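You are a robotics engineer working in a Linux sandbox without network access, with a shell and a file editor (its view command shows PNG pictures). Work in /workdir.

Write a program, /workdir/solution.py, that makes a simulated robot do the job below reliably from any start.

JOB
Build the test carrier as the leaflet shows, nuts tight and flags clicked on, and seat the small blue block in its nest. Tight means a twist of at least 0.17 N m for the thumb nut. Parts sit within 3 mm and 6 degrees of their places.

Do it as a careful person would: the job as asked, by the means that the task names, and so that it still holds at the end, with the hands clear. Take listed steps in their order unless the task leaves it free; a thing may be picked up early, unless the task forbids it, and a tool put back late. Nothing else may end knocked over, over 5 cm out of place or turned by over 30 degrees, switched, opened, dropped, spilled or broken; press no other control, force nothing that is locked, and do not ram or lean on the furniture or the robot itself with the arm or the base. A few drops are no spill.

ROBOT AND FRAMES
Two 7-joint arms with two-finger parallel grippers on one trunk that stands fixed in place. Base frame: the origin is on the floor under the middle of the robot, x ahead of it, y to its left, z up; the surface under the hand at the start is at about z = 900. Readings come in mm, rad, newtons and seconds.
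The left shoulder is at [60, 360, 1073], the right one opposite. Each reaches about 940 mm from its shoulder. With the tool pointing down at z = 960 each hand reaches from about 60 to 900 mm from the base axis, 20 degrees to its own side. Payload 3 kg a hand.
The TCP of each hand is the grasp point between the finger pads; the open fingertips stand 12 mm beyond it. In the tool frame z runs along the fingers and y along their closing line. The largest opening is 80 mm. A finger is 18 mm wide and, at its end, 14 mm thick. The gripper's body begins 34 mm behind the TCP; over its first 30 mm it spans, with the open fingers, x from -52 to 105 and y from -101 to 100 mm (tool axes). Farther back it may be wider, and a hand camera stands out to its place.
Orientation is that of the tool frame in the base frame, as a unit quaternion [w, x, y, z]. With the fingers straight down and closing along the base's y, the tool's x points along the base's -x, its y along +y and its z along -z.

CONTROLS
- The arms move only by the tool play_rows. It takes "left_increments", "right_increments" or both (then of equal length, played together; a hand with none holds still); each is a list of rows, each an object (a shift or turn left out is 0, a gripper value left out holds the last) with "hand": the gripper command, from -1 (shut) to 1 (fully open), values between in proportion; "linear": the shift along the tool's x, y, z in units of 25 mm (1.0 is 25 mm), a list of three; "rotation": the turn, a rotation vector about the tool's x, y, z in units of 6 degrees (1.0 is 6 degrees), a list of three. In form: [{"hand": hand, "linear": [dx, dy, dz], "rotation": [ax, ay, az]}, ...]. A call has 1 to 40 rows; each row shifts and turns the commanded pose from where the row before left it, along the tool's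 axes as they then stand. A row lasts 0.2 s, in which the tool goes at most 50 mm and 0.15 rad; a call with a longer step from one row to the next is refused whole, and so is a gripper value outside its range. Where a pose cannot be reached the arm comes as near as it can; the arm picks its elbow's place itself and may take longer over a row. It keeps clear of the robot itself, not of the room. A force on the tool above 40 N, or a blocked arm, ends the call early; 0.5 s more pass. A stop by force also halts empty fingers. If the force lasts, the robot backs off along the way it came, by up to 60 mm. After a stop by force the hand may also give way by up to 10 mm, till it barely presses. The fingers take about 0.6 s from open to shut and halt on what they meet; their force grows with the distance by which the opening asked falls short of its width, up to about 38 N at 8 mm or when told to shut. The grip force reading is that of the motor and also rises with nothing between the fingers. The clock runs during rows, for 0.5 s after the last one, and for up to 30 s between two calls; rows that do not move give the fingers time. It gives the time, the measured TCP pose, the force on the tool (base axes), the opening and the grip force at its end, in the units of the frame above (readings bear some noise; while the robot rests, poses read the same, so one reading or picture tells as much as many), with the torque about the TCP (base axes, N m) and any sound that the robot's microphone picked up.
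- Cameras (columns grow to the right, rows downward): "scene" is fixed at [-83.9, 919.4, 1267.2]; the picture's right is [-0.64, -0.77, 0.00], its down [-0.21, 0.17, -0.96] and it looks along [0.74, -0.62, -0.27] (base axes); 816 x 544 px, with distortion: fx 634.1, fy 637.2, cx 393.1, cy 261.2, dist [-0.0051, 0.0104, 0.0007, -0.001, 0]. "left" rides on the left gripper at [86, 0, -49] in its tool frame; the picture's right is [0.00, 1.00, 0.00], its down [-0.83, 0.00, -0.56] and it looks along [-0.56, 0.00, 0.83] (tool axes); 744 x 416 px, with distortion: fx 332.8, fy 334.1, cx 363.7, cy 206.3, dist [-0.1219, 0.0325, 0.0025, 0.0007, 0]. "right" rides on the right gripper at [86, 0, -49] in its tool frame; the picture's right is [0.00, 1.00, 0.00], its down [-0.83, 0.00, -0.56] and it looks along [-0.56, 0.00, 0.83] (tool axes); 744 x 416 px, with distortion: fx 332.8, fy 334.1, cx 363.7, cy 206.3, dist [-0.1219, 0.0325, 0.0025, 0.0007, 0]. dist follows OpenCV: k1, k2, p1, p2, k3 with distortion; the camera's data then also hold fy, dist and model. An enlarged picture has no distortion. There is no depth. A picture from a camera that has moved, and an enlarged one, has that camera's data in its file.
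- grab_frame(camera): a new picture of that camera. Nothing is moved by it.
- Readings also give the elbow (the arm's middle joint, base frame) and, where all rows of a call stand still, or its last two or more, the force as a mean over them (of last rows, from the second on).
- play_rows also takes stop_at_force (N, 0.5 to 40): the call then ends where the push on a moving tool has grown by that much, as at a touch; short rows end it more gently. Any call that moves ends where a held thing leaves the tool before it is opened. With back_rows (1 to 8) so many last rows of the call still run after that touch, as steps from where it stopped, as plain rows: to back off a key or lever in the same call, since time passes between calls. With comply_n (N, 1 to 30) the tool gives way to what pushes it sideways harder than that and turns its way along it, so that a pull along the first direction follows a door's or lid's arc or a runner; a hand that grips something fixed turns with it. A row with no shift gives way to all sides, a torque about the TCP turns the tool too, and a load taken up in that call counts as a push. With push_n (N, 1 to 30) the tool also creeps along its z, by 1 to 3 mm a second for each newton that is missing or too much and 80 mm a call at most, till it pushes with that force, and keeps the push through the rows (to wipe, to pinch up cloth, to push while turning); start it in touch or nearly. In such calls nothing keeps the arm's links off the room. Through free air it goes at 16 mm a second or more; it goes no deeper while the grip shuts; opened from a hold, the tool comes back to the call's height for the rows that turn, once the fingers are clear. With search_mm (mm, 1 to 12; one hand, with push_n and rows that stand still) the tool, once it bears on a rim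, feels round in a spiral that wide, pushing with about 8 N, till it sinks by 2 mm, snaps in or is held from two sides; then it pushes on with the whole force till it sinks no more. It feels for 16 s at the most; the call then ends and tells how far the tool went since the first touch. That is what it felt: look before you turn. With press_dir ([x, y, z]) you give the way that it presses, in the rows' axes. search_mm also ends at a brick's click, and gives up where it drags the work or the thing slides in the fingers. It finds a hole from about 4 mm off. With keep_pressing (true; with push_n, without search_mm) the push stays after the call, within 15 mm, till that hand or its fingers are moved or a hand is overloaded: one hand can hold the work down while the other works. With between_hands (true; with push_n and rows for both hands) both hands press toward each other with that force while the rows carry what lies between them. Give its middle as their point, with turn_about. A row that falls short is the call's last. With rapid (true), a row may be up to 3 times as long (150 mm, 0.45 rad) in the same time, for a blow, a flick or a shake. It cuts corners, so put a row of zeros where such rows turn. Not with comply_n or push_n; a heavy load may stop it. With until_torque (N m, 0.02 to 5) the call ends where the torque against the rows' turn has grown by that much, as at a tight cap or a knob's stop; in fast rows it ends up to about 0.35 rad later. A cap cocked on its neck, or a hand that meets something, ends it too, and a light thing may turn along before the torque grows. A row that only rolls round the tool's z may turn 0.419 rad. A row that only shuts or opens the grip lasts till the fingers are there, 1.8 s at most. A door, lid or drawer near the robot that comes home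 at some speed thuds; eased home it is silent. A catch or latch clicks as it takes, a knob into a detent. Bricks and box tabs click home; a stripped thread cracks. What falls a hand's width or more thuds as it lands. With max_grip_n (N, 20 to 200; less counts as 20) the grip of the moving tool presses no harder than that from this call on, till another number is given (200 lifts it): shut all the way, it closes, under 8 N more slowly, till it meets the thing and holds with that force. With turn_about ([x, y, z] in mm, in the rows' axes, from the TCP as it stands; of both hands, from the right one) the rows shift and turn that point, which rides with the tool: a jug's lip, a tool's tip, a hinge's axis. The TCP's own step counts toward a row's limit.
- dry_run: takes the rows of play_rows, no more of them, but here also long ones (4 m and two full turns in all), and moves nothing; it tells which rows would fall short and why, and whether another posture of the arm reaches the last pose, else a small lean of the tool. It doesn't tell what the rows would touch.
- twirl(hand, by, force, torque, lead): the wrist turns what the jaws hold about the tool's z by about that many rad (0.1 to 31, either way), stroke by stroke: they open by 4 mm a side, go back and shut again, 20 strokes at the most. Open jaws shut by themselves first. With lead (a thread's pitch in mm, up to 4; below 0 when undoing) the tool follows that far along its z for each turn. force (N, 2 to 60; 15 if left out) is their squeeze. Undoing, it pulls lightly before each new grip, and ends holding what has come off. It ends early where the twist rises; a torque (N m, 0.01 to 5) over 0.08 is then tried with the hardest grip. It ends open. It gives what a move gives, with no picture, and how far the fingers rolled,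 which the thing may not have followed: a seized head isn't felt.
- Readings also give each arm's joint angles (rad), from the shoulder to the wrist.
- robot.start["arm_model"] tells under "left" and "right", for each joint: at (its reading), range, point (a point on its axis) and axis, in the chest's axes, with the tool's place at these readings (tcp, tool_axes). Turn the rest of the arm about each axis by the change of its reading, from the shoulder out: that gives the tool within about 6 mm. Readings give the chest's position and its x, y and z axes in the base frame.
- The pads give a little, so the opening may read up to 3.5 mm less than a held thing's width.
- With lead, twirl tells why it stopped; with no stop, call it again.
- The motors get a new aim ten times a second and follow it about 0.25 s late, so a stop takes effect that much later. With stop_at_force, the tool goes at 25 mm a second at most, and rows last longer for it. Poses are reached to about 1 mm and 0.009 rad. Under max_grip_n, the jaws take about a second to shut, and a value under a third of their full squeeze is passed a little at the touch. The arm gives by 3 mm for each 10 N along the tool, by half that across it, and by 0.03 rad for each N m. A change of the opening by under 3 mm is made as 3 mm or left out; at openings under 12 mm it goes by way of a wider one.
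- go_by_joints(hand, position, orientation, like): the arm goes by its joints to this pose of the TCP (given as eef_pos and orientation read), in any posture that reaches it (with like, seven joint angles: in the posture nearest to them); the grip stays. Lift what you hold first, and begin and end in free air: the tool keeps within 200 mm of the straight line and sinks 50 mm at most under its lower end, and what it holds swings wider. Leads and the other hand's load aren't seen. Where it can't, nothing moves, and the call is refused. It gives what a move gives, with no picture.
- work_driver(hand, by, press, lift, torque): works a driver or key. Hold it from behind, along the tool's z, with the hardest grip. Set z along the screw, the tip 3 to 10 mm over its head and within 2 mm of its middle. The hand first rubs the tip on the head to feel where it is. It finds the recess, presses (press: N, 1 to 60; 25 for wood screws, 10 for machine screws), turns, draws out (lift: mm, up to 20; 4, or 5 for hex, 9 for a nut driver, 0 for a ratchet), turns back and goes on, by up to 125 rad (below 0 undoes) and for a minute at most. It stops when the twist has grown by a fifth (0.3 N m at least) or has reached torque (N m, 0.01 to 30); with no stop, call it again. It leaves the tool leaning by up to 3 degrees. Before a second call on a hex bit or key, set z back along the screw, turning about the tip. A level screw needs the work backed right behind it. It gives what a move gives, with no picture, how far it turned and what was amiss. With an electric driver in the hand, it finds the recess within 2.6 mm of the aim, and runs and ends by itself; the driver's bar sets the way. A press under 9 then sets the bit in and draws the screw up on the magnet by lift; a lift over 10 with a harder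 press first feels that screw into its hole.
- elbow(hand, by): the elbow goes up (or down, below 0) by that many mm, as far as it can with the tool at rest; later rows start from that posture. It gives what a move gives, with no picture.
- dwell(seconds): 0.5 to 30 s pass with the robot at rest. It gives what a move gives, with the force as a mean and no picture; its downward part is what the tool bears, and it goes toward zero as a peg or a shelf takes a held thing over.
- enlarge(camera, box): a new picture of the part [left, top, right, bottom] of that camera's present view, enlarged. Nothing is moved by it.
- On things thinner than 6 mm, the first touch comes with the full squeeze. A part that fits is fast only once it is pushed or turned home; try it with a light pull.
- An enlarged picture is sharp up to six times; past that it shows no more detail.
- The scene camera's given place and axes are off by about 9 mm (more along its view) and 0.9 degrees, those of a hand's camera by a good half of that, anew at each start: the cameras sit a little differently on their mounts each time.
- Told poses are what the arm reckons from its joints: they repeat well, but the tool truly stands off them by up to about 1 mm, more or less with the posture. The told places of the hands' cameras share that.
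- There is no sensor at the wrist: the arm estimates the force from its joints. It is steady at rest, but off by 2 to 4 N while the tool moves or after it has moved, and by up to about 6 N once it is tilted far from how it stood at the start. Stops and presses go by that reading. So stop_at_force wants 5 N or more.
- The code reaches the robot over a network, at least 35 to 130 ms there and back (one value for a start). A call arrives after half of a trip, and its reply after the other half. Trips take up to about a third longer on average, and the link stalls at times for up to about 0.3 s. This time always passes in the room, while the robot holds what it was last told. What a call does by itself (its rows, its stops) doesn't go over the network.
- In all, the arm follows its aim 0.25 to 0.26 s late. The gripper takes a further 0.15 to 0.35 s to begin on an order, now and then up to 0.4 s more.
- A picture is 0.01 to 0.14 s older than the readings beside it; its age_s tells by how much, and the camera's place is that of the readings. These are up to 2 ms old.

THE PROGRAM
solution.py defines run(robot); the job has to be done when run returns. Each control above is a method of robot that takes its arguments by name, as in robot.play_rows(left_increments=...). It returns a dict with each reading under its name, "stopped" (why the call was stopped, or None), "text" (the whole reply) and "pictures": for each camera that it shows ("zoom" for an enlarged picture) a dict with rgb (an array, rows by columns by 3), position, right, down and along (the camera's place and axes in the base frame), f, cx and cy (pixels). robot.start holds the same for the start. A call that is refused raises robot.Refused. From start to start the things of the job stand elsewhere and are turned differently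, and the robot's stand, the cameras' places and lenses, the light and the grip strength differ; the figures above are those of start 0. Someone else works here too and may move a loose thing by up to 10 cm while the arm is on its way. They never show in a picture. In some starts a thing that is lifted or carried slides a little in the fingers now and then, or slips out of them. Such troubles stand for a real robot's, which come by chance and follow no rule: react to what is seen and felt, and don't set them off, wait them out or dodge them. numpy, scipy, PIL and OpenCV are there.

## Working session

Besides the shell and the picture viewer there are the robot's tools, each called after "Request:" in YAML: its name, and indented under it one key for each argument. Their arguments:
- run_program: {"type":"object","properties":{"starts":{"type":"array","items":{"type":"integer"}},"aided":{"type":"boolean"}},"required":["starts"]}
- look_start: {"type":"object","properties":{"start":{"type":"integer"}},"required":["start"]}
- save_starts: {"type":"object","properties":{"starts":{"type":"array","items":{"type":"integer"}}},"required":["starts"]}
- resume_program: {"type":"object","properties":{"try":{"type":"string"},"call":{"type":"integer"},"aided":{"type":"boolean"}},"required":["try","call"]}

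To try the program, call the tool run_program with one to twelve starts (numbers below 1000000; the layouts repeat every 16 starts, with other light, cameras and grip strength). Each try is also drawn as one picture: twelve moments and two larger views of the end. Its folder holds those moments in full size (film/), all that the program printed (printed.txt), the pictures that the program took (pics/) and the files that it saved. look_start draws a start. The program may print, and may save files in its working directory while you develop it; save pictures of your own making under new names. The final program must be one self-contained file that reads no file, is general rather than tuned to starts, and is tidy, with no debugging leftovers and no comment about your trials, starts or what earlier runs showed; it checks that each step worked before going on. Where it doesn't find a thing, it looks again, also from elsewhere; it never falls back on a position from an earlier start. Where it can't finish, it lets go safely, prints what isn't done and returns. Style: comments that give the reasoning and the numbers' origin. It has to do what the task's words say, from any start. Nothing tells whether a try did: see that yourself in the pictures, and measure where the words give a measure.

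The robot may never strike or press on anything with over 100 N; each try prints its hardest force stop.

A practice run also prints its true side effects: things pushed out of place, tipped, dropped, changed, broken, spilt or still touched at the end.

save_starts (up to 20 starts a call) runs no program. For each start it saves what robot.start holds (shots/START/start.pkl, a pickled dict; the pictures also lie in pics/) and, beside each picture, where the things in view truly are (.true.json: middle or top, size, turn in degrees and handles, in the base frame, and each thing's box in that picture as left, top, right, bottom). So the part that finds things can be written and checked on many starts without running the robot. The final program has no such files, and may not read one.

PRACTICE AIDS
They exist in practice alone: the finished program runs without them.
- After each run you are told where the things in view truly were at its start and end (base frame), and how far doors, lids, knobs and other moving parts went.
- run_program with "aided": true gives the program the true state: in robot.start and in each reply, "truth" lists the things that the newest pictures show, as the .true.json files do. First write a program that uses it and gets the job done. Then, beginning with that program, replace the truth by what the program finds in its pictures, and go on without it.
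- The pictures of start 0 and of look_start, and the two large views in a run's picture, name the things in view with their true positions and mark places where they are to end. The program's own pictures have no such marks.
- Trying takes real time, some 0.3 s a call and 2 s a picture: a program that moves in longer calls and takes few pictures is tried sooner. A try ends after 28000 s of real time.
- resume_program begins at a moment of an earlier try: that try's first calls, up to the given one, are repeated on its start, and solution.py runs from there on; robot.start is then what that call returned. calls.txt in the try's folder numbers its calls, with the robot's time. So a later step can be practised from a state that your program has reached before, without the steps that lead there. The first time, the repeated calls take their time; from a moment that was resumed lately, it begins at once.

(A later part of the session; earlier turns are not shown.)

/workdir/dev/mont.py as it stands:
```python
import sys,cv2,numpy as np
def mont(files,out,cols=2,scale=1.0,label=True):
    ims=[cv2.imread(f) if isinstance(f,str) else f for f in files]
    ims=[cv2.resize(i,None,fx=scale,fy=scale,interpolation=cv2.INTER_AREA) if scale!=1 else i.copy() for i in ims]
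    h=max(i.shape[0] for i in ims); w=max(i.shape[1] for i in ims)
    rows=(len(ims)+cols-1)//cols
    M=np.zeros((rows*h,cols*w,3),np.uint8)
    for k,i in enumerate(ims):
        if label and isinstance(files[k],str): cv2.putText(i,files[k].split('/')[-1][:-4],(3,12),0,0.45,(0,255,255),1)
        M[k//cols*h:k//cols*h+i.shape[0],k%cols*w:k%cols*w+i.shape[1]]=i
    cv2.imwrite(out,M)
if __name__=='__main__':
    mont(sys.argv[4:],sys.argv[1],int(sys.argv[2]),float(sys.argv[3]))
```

View /workdir/pics/f.png

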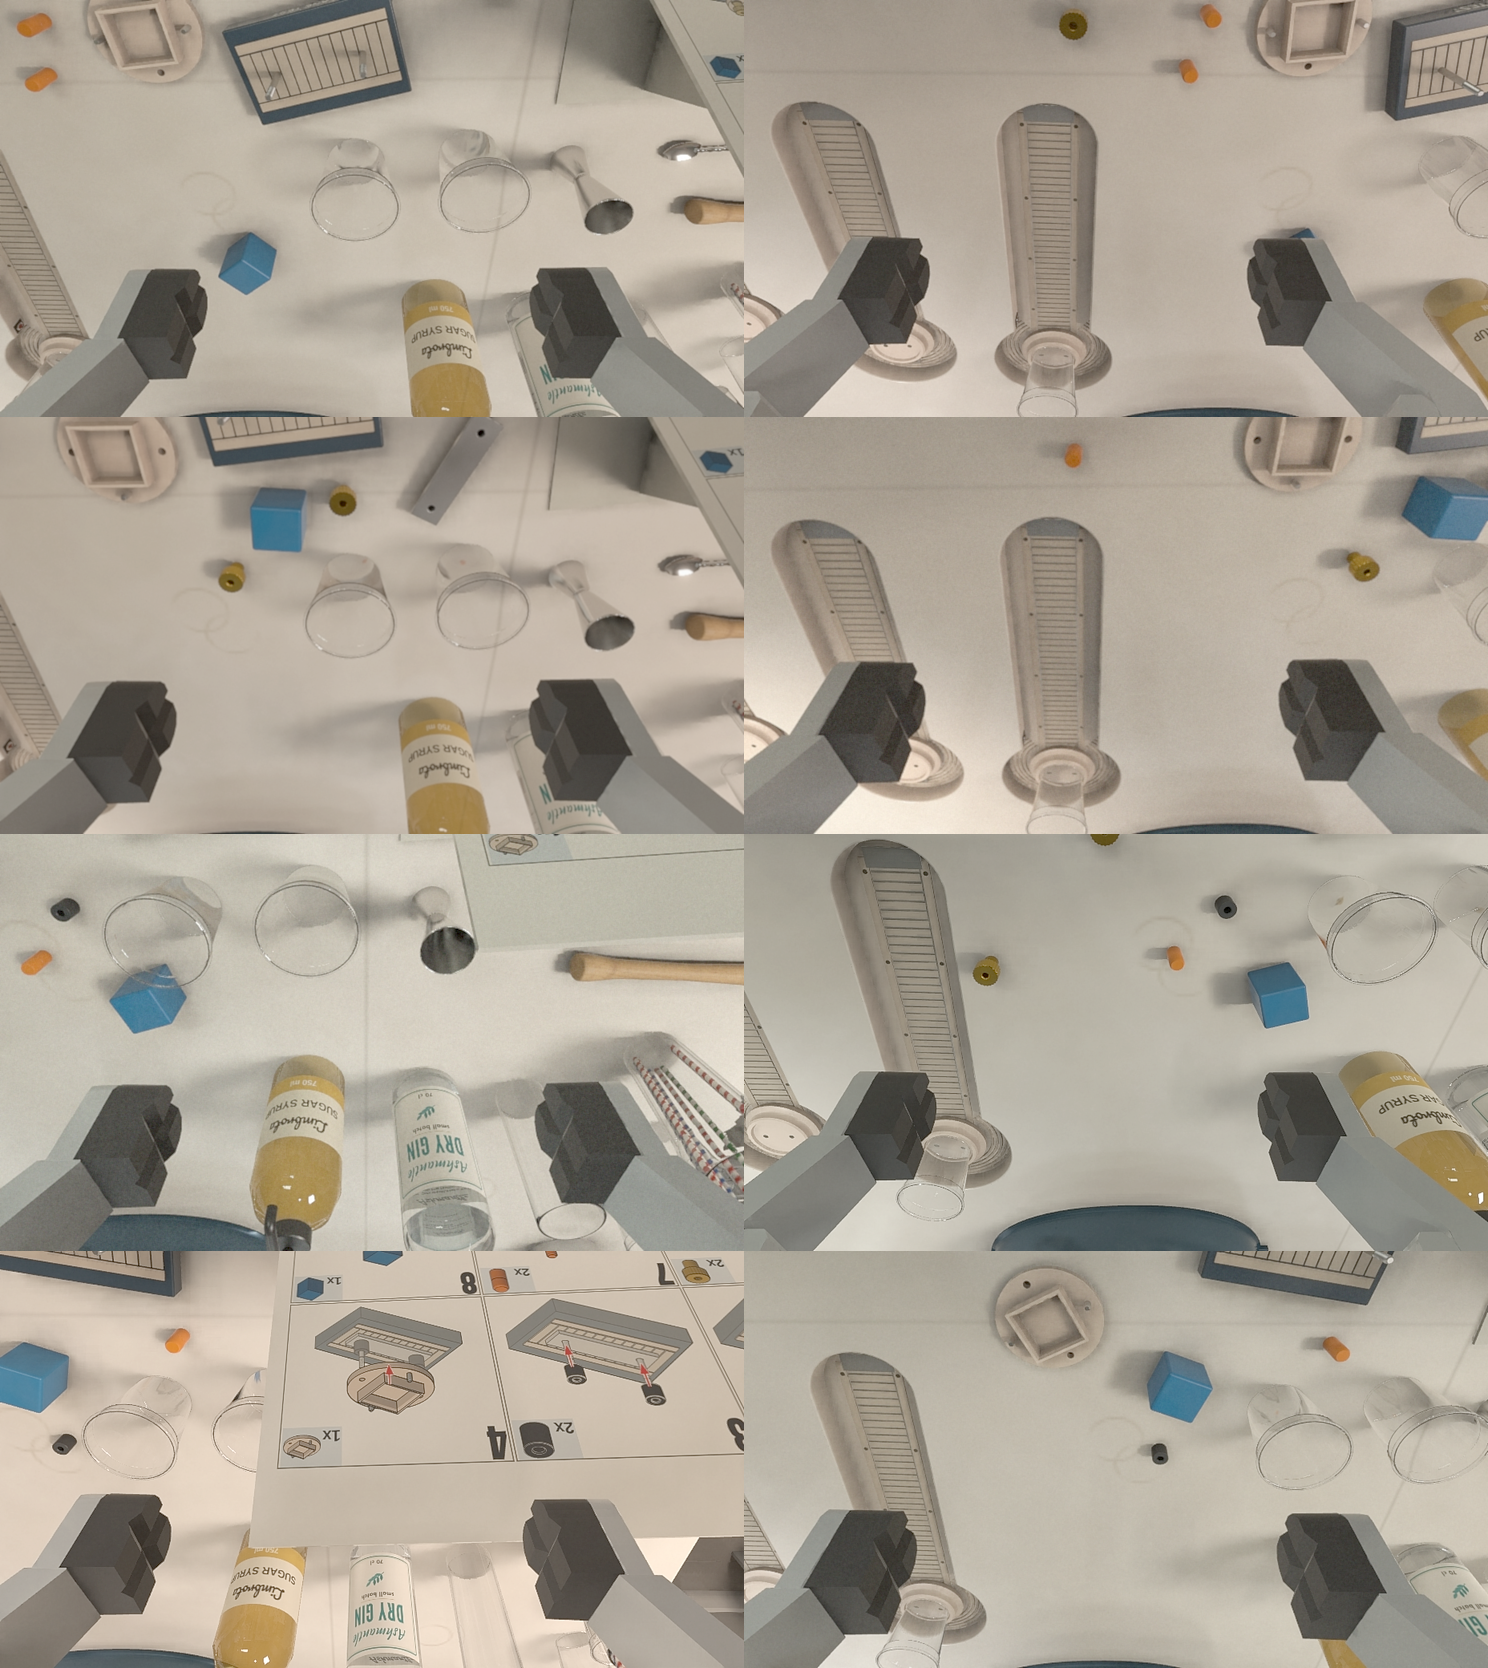

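```bash
cd /workdir; cat > dev/sv3.py <<'E'
import pickle,sys,numpy as np,cv2
def g(s): 
    im=s['pic']['rgb'][...,::-1]; return (255*(im/255.)**0.55).astype(np.uint8)
S=pickle.load(open('runs/004_start0/shots.pkl','rb'))
T=pickle.load(open('runs/005_start0/shots.pkl','rb'))
ims=[g(S[35]),g(S[37]),g(T[4]),g(T[10]),g(T[13]),g(T[19])]
cv2.imwrite('pics/f.png',np.vstack([np.hstack(ims[i:i+2]) for i in range(0,len(ims),2)]))
E
python3 dev/sv3.py
```

```text
(no output)
```

View /workdir/pics/f.png

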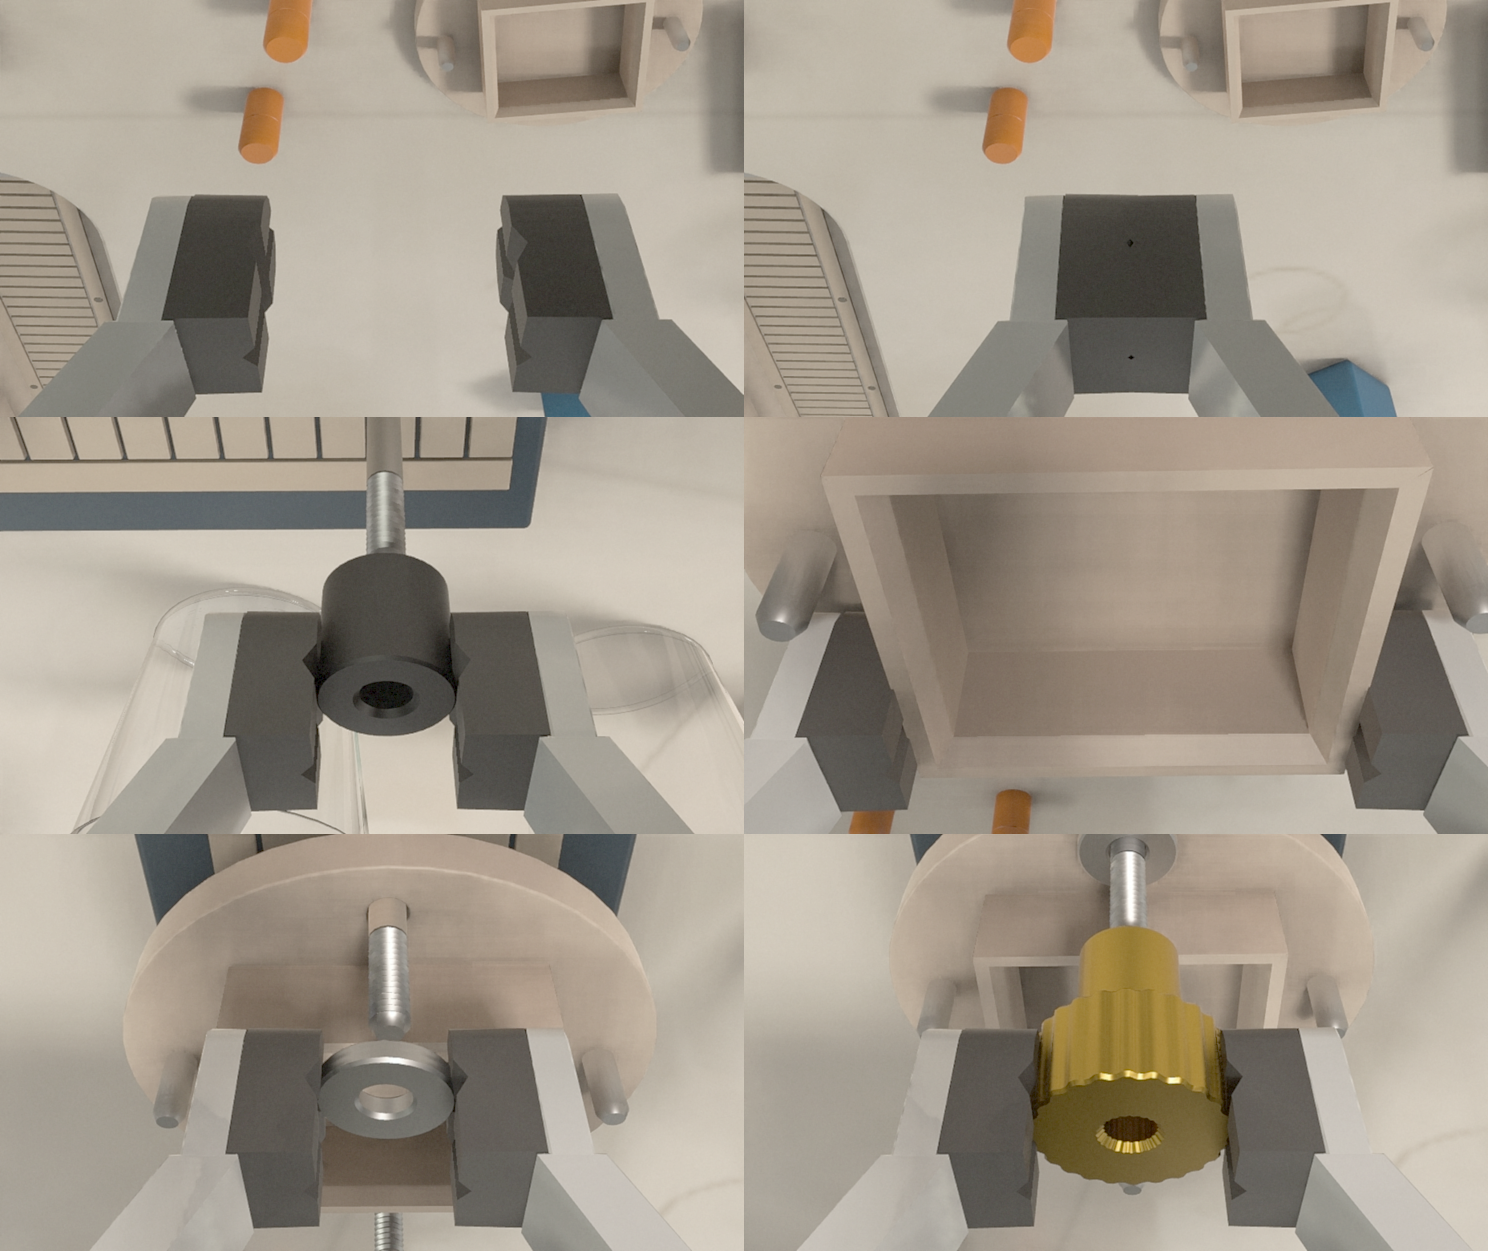

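```bash
cd /workdir; cat dev/g3.py | head -50; echo ------; cat dev/e5.py; echo -----; cat dev/e6.py; echo; cut -c1-420 runs/007_start0/printed.txt | tail -22; echo; cut -c1-420 runs/008_start0/printed.txt | tail -14
```

```text
import sys; sys.path.insert(0,'/workdir/dev')
from vis0 import *
from mont import mont
np.set_printoptions(precision=3,suppress=True,linewidth=200)
S=pickle.load(open('runs/004_start0/shots.pkl','rb'))
def jig(d):
    pitch,hl,hw,gap,zr=d
    L=[line([(k-5.5)*pitch,-20,0],[(k-5.5)*pitch,20,0],6,2) for k in range(12)]
    L+=[line([-60,s*gap,0],[60,s*gap,0],14,2) for s in(1,-1)]
    L+=[line([-60*s,s*hw,zr],[60*s,s*hw,zr],14,0) for s in(1,-1)]
    L+=[line([hl*s,-30,0],[hl*s,30,0],8,0) for s in(1,-1)]
    return cat(L)
d0=[10.5,68,34.5,25,0]
for mode in ('cam','tool','mix'):
    Vs=[V(s,mode) for s in S if s['tag']=='jig']
    # per view start
    pts=[]
    for v in Vs:
        best=None
        m=jig(d0); g=cv2.cvtColor(v.im,cv2.COLOR_RGB2GRAY)
        gx=np.linspace(-1,1,15)
        inner=np.array([[a*66,b*32.5,0] for a in gx for b in(-1,1)]+[[a*66,b*32,0] for b in gx for a in(-1,1)])
        outer=inner+np.c_[np.r_[np.zeros(30),np.sign(inner[30:,0])*4],np.r_[np.sign(inner[:30,1])*4,np.zeros(30)],np.zeros(60)]
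        for dx in range(-12,13):
            for dy in range(-12,13):
                p=np.array([684+dx,220+dy,921,np.radians(-75.5)])
                f=lambda Q:cv2.remap(g,*(v.proj(Q@rz(p[3]).T+p[:3]).astype(np.float32).T[:,None]),1,borderMode=cv2.BORDER_REPLICATE).mean()
                sc=f(inner)-f(outer)
                if best is None or sc>best[0]: best=sc,p
        p,e,fr=fit([v],lambda x,i,v:place(m,x),best[1],(3,2,1))
        P=place(m,p)[0]; pts.append((v.proj(P)))
    def r0(x):
        o=[]
        for v,q in zip(Vs,pts):
            v.set(x[4:10]); o.append((v.proj(place(jig(d0),x[:4])[0])-q).ravel()/v.p['f']*200)
        return np.concatenate(o)
    x=least_squares(r0,np.r_[684,220,921,np.radians(-76),np.zeros(6)]).x
    n=len(Vs)//2
    def model(x,i,v):
        v.set(x[4:10],x[15+6*(i//2):21+6*(i//2)]); return place(jig(x[10:15]),x[:4])
    x=np.r_[x,d0,np.zeros(6*n)]
    x,e,fr=fit(Vs,model,x,(3,1.5,1),prior=lambda x:(x[15:].reshape(-1,6)/[.5,.5,.5,.002,.002,.002]).ravel()*0.05)
    print(mode,e,fr,'jig',x[:3],np.degrees(x[3]),'cam',x[4:7],np.degrees(x[7:10]),'dims',x[10:15])
    print(np.c_[x[15:].reshape(-1,6)[:,:3],np.degrees(x[15:].reshape(-1,6)[:,3:])])
    np.save(f'dev/cal0_{mode}.npy',x)
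------
def run(robot):
    x=X(robot); h='left'
    J=np.array([684.07,220.22]); u=np.array([np.cos(np.radians(-76)),np.sin(np.radians(-76))]); v=np.array([-u[1],u[0]])
    A,B=J+40*u,J-40*u
    key="left joints allow a turn about the tool's z of"
    def rep(t,r):
        R=x.pose(h)[1]
        print(t,r['clock'],r['left_eef_pos'],'yaw %.1f'%np.degrees(np.arctan2(-R[1,0],-R[0,0])),r['left_ft_force'],r['left_wrist_torque'],r['left_width'],r['left_finger_force'],r['left_joint angles'][-1],r.get(key),(r['stopped'] or '')[:70],x.extra(r)[1:2],round(x.dt,1))
    def roll(a,step=0.41,lead=0):
        n=int(np.ceil(abs(a)/step)); return [{'rotation':[0,0,np.degrees(a/n)/6],'linear':[0,0,lead*a/n/2/np.pi/25]} for i in range(n)]
    r=x.play(h,[{'linear':[0,0,1/25]},{},{}]); rep('press',r)
    a=r[key][0]-0.2
    r=x.play(h,roll(a,lead=1),until_torque=0.2); rep('turn',r); tot=a
    while tot<31:
        r=x.play(h,[{'hand':34/40-1}]+roll(-5.0)+[{}]+[{'hand':-1}]); rep('back',r)
        r=x.play(h,roll(5,lead=1),until_torque=0.2); rep('turn',r); tot+=5
        if r['stopped']: break
    x.tell('nut','jig'); print(tot)
    for k in range(3):
        r=x.play(h,[{'hand':34/40-1}]+roll(-4.0)+[{}]+[{'hand':-1}]); rep('back',r)
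        r=x.play(h,roll(4,0.15,lead=1),until_torque=0.12); rep('slow',r)
        if r['stopped']: break
    x.tell('nut','jig')
    r=x.play(h,[{'hand':34/40-1}]+roll(-1.5)+roll(0.3,0.1)+[{},{}]); rep('back',r)
    r=x.play(h,[{'hand':-1},{},{}]); rep('shut',r)
    for k in range(14):
        r=x.play(h,roll(0.03)+[{},{}]); rep('step',r)
        if k%4==1: x.tell('nut','jig')
    x.grip(h,36); r=x.play(h,[{},{}]); rep('open',r)
    x.mv(h,[*B,1040],x.pose(h)[1]); x.mv(h,[*B,1040],down(-30)); x.tell('nut','jig')
    x.pick(h,[649,-32,927],down(0),32)
    t=[t for t in x.last['truth'] if 'jig' in t['name']]
    x.mv(h,[*J,1060],down(14))
    x.tell('nut','jig','puck')
    x.save()
-----
def run(robot):
    x=X(robot); h='left'
    J=np.array([684.07,220.22]); u=np.array([np.cos(np.radians(-76)),np.sin(np.radians(-76))]); v=np.array([-u[1],u[0]])
    A,B=J+40*u,J-40*u
    key="left joints allow a turn about the tool's z of"
    def rep(t,r):
        R=x.pose(h)[1]
        print(t,r['clock'],r['left_eef_pos'],'yaw %.1f'%np.degrees(np.arctan2(-R[1,0],-R[0,0])),r['left_ft_force'],r['left_wrist_torque'],r['left_width'],r['left_joint angles'][-1],(r['stopped'] or '')[:50],x.extra(r)[1:4],round(x.dt,1))
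    def roll(a,step=0.41,lead=0):
        n=int(np.ceil(abs(a)/step)); return [{'rotation':[0,0,np.degrees(a/n)/6],'linear':[0,0,lead*a/n/2/np.pi/25]} for i in range(n)]
    r=x.play(h,roll(2.4,lead=1)); rep('turn',r)
    for k in range(6):
        r=x.play(h,[{'hand':33/40-1}]+roll(-5.3)+[{'hand':-1}]+roll(5.3,lead=1)); rep('stroke',r)
    x.tell('nut','jig')
    r=x.play(h,[{'hand':33/40-1}]+roll(-5.3)); rep('back',r)
    t=time.time()
    r=x.up(robot.twirl(hand=h,by=8,force=15,torque=0.22,lead=1.0)); rep('twirl',r); print(time.time()-t)
    x.tell('nut','jig')
    r=x.play(h,roll(-0.8)); rep('back',r)
    free=[]
    for k in range(10):
        r=x.play(h,roll(0.03)); free.append(r['left_wrist_torque'][2])
    print('free',free,np.mean(free))
    r=x.play(h,[{'hand':-1},{},{}]); rep('shut',r)
    for k in range(12):
        r=x.play(h,roll(0.025)); rep('step',r)
        if k%2==1: x.tell('nut','jig')
    x.grip(h,36); r=x.play(h,[{},{}]); rep('open',r)
    x.mv(h,[*B,1040],x.pose(h)[1]); x.mv(h,[*B,1040],down(-30)); x.tell('nut','jig')
    x.pick(h,[649,-32,927],down(0),32)
    x.mv(h,[*J,1060],down(14))
    x.tell('nut','jig','puck')
    t=[t for t in x.last['truth'] if 'jig' in t['name']][0]
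    a=np.radians(t['yaw']); P=np.array(t['centre'][:2])-40*np.array([-np.sin(a),np.cos(a)])
    R=down(t['yaw']+90)
    x.mv(h,[*P,995],R,20); x.snap(h,[364-150,416-168,364+150,416],'over')
    for f in (6,12,20):
        r=x.mv(h,[*P,968],R,3,settle=0,stop_at_force=f); print(r['text'][-400:]); x.tell('flag')
    x.snap(h,[364-150,416-168,364+150,416],'in')
    for k in range(4):
        r=x.play(h,[{'linear':[0,0,-0.7/25]},{},{}]); rep('pull',r)
    x.tell('flag')
    x.save()

step 175.5 [673.9, 259.2, 985.5] yaw 86.7 [-0.7, 0.8, -0.6] [0.11, -0.08, 0.23] 23.4 38.1 1.583 [5.411, -0.524]  [] 4.2
step 176.7 [673.9, 259.2, 985.5] yaw 84.9 [-0.7, 1.0, -0.8] [0.16, -0.14, 0.17] 23.4 38.1 1.552 [5.411, -0.524]  [] 5.7
step 177.9 [673.9, 259.1, 985.5] yaw 83.4 [-1.4, 0.0, 0.3] [0.26, -0.23, 0.19] 23.4 37.7 1.527 [5.411, -0.524]  [] 4.2
step 179.0 [674.0, 259.1, 985.5] yaw 81.5 [-1.6, 0.4, -0.4] [0.14, -0.21, 0.17] 23.4 38.2 1.496 [5.236, -1.047]  [] 5.1
  truth [('belt jig', [684.0, 220.0, 935.0], -76.0, 0), ('thumb nut', [674.0, 259.0, 973.0], -29.0, 0), ('thumb nut', [654.0, -153.0, 913.0], 57.0, 0)]
step 180.3 [674.0, 259.1, 985.5] yaw 79.9 [-1.0, 0.5, -0.1] [0.17, -0.24, 0.11] 23.4 37.8 1.47 [5.236, -0.698]  [] 4.0
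step 181.4 [674.0, 259.1, 985.5] yaw 78.1 [-1.9, 0.1, 1.2] [0.2, -0.36, 0.08] 23.4 38.1 1.438 [5.236, -0.698]  [] 4.7
step 182.6 [674.0, 259.1, 985.5] yaw 76.4 [-1.2, -0.9, 0.9] [0.15, -0.31, 0.1] 23.4 38.2 1.41 [5.236, -0.698]  [] 4.2
step 183.8 [674.0, 259.1, 985.5] yaw 74.7 [-1.3, -0.3, 1.1] [0.19, -0.18, 0.17] 23.4 37.7 1.381 [5.236, -0.698]  [] 4.5
  truth [('belt jig', [684.0, 220.0, 935.0], -76.0, 0), ('thumb nut', [674.0, 259.0, 973.0], -35.0, 0), ('thumb nut', [654.0, -153.0, 913.0], 57.0, 0)]
grip left 36 -> 36.4 0.1 F [-1.3, -0.2, 1.1] None 184.8
open 185.8 [674.0, 259.2, 985.5] yaw 74.7 [-1.3, -0.2, 1.1] [0.21, -0.18, 0.17] 36.4 0.2 1.381 [5.236, -0.698]  [] 0.9
mv left [ 674.4  259.  1040. ] err [-0.5  0.3 -0.1] [0. 0. 0.] F [-1.0, 0.5, -0.8] T [0.23, -0.24, -0.01] w 36.4 0.1 None t 187.2 ['stops so far: 2, the hardest at 40 N']
mv left [ 674.4  259.  1040. ] err [ 0.  -0.  -0.3] [ 0.11 -0.03 -0.27] F [-1.0, -0.4, 0.0] T [0.29, -0.17, 0.09] w 36.4 0.1 None t 190.9 ['stops so far: 2, the hardest at 40 N']
  truth [('belt jig', [684.0, 220.0, 935.0], -76.0, 0), ('thumb nut', [674.0, 259.0, 973.0], -35.0, 0), ('thumb nut', [654.0, -153.0, 913.0], 57.0, 0)]
mv left [ 649.  -32. 1040.] err [0.3 0.4 1.4] [-0.23 -0.34  0.  ] F [-1.4, 1.7, -0.3] T [-0.12, -0.33, 0.14] w 32.4 0.1 None t 193.6 ['stops so far: 2, the hardest at 40 N']
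mv left [649. -32. 947.] err [ 0.  -0.5  0.2] [0. 0. 0.] F [-0.9, 1.7, 1.2] T [0.09, -0.16, 0.08] w 32.4 0.0 None t 195.3 ['stops so far: 2, the hardest at 40 N']
mv left [649. -32. 927.] err [-0.3  0.6 -0.5] [0. 0. 0.] F [-2.2, 0.4, 0.6] T [0.2, -0.32, 0.37] w 32.4 0.1 None t 196.9 ['stops so far: 2, the hardest at 40 N']
grip left 0 -> 13.7 38.1 F [-2.3, 0.4, 0.6] None 198.1
mv left [ 649.  -32. 1040.] err [-0.3 -0.4  0. ] [0. 0. 0.] F [-1.8, 0.6, 0.0] T [0.22, -0.3, -0.03] w 13.7 38.2 None t 200.2 ['stops so far: 2, the hardest at 40 N']
mv left [ 684.1  220.2 1060. ] err [-0.1  0.1  1.2] [0.07 0.36 0.14] F [-1.3, 0.6, 0.9] T [0.14, -0.29, 0.03] w 13.7 38.2 None t 202.7 ['stops so far: 2, the hardest at 40 N']
  truth [('belt jig', [684.0, 220.0, 935.0], -76.0, 0), ('carrier puck', [684.0, 220.0, 952.0], 104.0, 0), ('thumb nut', [674.0, 259.0, 973.0], -35.0, 0), ('thumb nut', [654.0, -153.0, 913.0], 57.0, 0)]

right_width: 79.9
right_finger_force: 0.0
right_joint angles: [0.248, -0.532, -0.166, 2.154, -0.084, 1.515, 0.113]
right_elbow: [-23.9, -395.1, 1387.1]
left joints allow a turn about the tool's z of: [4.712, -1.571]
chest position: [-0.7, -0.1, 1073.0]
chest axes: [[1.0, 0.0, 0.0006], [0.0, 1.0, 0.0001], [-0.0006, -0.0001, 1.0]]
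stops so far: 2, the hardest at 40 N
  truth [('sensor flag', [644.0, 210.0, 959.0], 135.0, 0), ('sensor flag', [702.0, -47.0, 913.0], -103.0, 0)]
pull 247.1 [644.3, 210.0, 973.9] yaw 14.0 [-10.0, -0.6, 13.6] [0.11, -0.06, 0.07] 14.0 0.513  [] 5.0
pull 248.2 [644.3, 210.0, 973.9] yaw 14.0 [-9.3, -0.7, 11.9] [0.1, -0.06, 0.07] 14.0 0.513  [] 4.8
pull 249.4 [644.3, 210.0, 973.9] yaw 14.0 [-9.2, -0.9, 11.9] [0.1, -0.06, 0.07] 14.0 0.513  [] 4.7
pull 250.6 [644.3, 210.0, 974.0] yaw 14.0 [-8.5, -1.1, 10.2] [0.09, -0.05, 0.07] 14.0 0.511  [] 4.7
  truth [('sensor flag', [644.0, 210.0, 959.0], 135.0, 0), ('sensor flag', [702.0, -47.0, 913.0], -103.0, 0)]
```

```bash
cd /workdir; python3 - <<'E'
import pickle,numpy as np
from scipy.spatial.transform import Rotation as Rot
np.set_printoptions(precision=3,suppress=True)
for s in (0,1,2,5,9):
    d=pickle.load(open(f'shots/{s}/start.pkl','rb'))
    for h in ('left','right'):
        q=d[h+'_orientation']; R=Rot.from_quat([*q[1:],q[0]]).as_matrix(); p=np.array(d[h+'_eef_pos']); c=d['pictures'][h]
        print(s,h,R.T@(c['position']-p),np.array(c['along'])@R,c['f'],c['cx'],c['cy'],c['rgb'].shape)
print(d.keys()); print(d['pictures']['left'].keys())
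import json; print(json.dumps(d['arm_model'],default=str)[:2500])
E
```

```text
0 left [ 85.8  -0.8 -47.7] [-0.561  0.002  0.828] 332.8 363.7 206.3 (416, 744, 3)
0 right [ 85.3    -0.271 -48.7  ] [-0.562  0.002  0.827] 332.8 363.7 206.3 (416, 744, 3)
1 left [ 82.2  -0.6 -44. ] [-0.562 -0.     0.827] 332.8 363.7 206.3 (416, 744, 3)
1 right [ 85.501   0.423 -48.498] [-0.563 -0.002  0.826] 332.8 363.7 206.3 (416, 744, 3)
2 left [ 86.6   0.6 -48. ] [-0.562 -0.001  0.827] 332.8 363.7 206.3 (416, 744, 3)
2 right [ 86.3  -0.3 -48.7] [-0.561 -0.     0.828] 332.8 363.7 206.3 (416, 744, 3)
5 left [ 86.5  -0.8 -47.8] [-0.562  0.001  0.827] 332.8 363.7 206.3 (416, 744, 3)
5 right [ 85.7  -0.5 -48.7] [-0.561  0.001  0.828] 332.8 363.7 206.3 (416, 744, 3)
9 left [ 85.1   0.1 -48. ] [-0.562  0.001  0.827] 332.8 363.7 206.3 (416, 744, 3)
9 right [ 85.7   0.3 -48.6] [-0.562  0.001  0.827] 332.8 363.7 206.3 (416, 744, 3)
dict_keys(['stopped', 'text', 'clock', 'left_eef_pos', 'left_orientation', 'left_ft_force', 'left_wrist_torque', 'left_width', 'left_finger_force', 'left_joint angles', 'left_elbow', 'right_eef_pos', 'right_orientation', 'right_ft_force', 'right_wrist_torque', 'right_width', 'right_finger_force', 'right_joint angles', 'right_elbow', 'chest position', 'chest axes', 'pictures', 'arm_model'])
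dict_keys(['position', 'right', 'down', 'along', 'f', 'cx', 'cy', 'fy', 'dist', 'model', 'age_s', 'rgb'])
{"left": {"at": [0.11868, -0.22393, 0.10961, 2.03069, 0.02478, 1.33396, 0.21974], "range": [[-2.86234, 2.86234], [-1.72788, 1.72788], [-2.86234, 2.86234], [0.10472, 3.03687], [-2.86234, 2.86234], [-0.57596, 3.12414], [-3.64774, 2.07694]], "point": [[60.0, 360.0, 0.0], [60.0, 360.0, 0.0], [-9.7, 368.3, 308.1], [68.6, 349.9, 326.3], [451.4, 262.3, 316.3], [451.4, 262.3, 316.3], [537.2, 243.1, 209.2]], "axis": [[0.0, 0.0, -1.0], [0.1184, 0.993, 0.0], [0.2205, -0.0263, -0.975], [0.2236, 0.9744, 0.0243], [-0.9486, 0.2119, 0.235], [0.218, 0.976, 0.0002], [0.0004, -0.0003, 1.0]], "slides": [false, false, false, false, false, false, false], "tcp": [537.2, 243.2, 109.2], "tool_axes": [[-1.0, 0.0, 0.0004], [0.0, 1.0, 0.0003], [-0.0004, 0.0003, -1.0]]}, "right": {"at": [0.08046, -0.26773, 0.07086, 2.0916, 0.01972, 1.31737, 0.14364], "range": [[-2.86234, 2.86234], [-1.72788, 1.72788], [-2.86234, 2.86234], [0.10472, 3.03687], [-2.86234, 2.86234], [-0.57596, 3.12414], [-3.64774, 2.07694]], "point": [[60.0, -360.0, 0.0], [60.0, -360.0, 0.0], [-23.3, -366.7, 304.7], [55.3, -354.5, 326.5], [443.4, -296.6, 310.0], [443.4, -296.6, 310.0], [530.5, -284.0, 203.0]], "axis": [[0.0, 0.0, 1.0], [-0.0804, 0.9968, 0.0], [-0.2637, -0.0213, 0.9644], [-0.1483, 0.9888, -0.0187], [0.958, 0.1389, -0.2509], [-0.1434, 0.9897, 0.0004], [-0.0003, 0.0003, -1.0]], "slides": [false, false, false, false, false, false, false], "tcp": [530.5, -283.9, 103.0], "tool_axes": [[-1.0, -0.0003, 0.0003], [-0.0003, 1.0, 0.0003], [-0.0003, 0.0003, -1.0]]}}
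```

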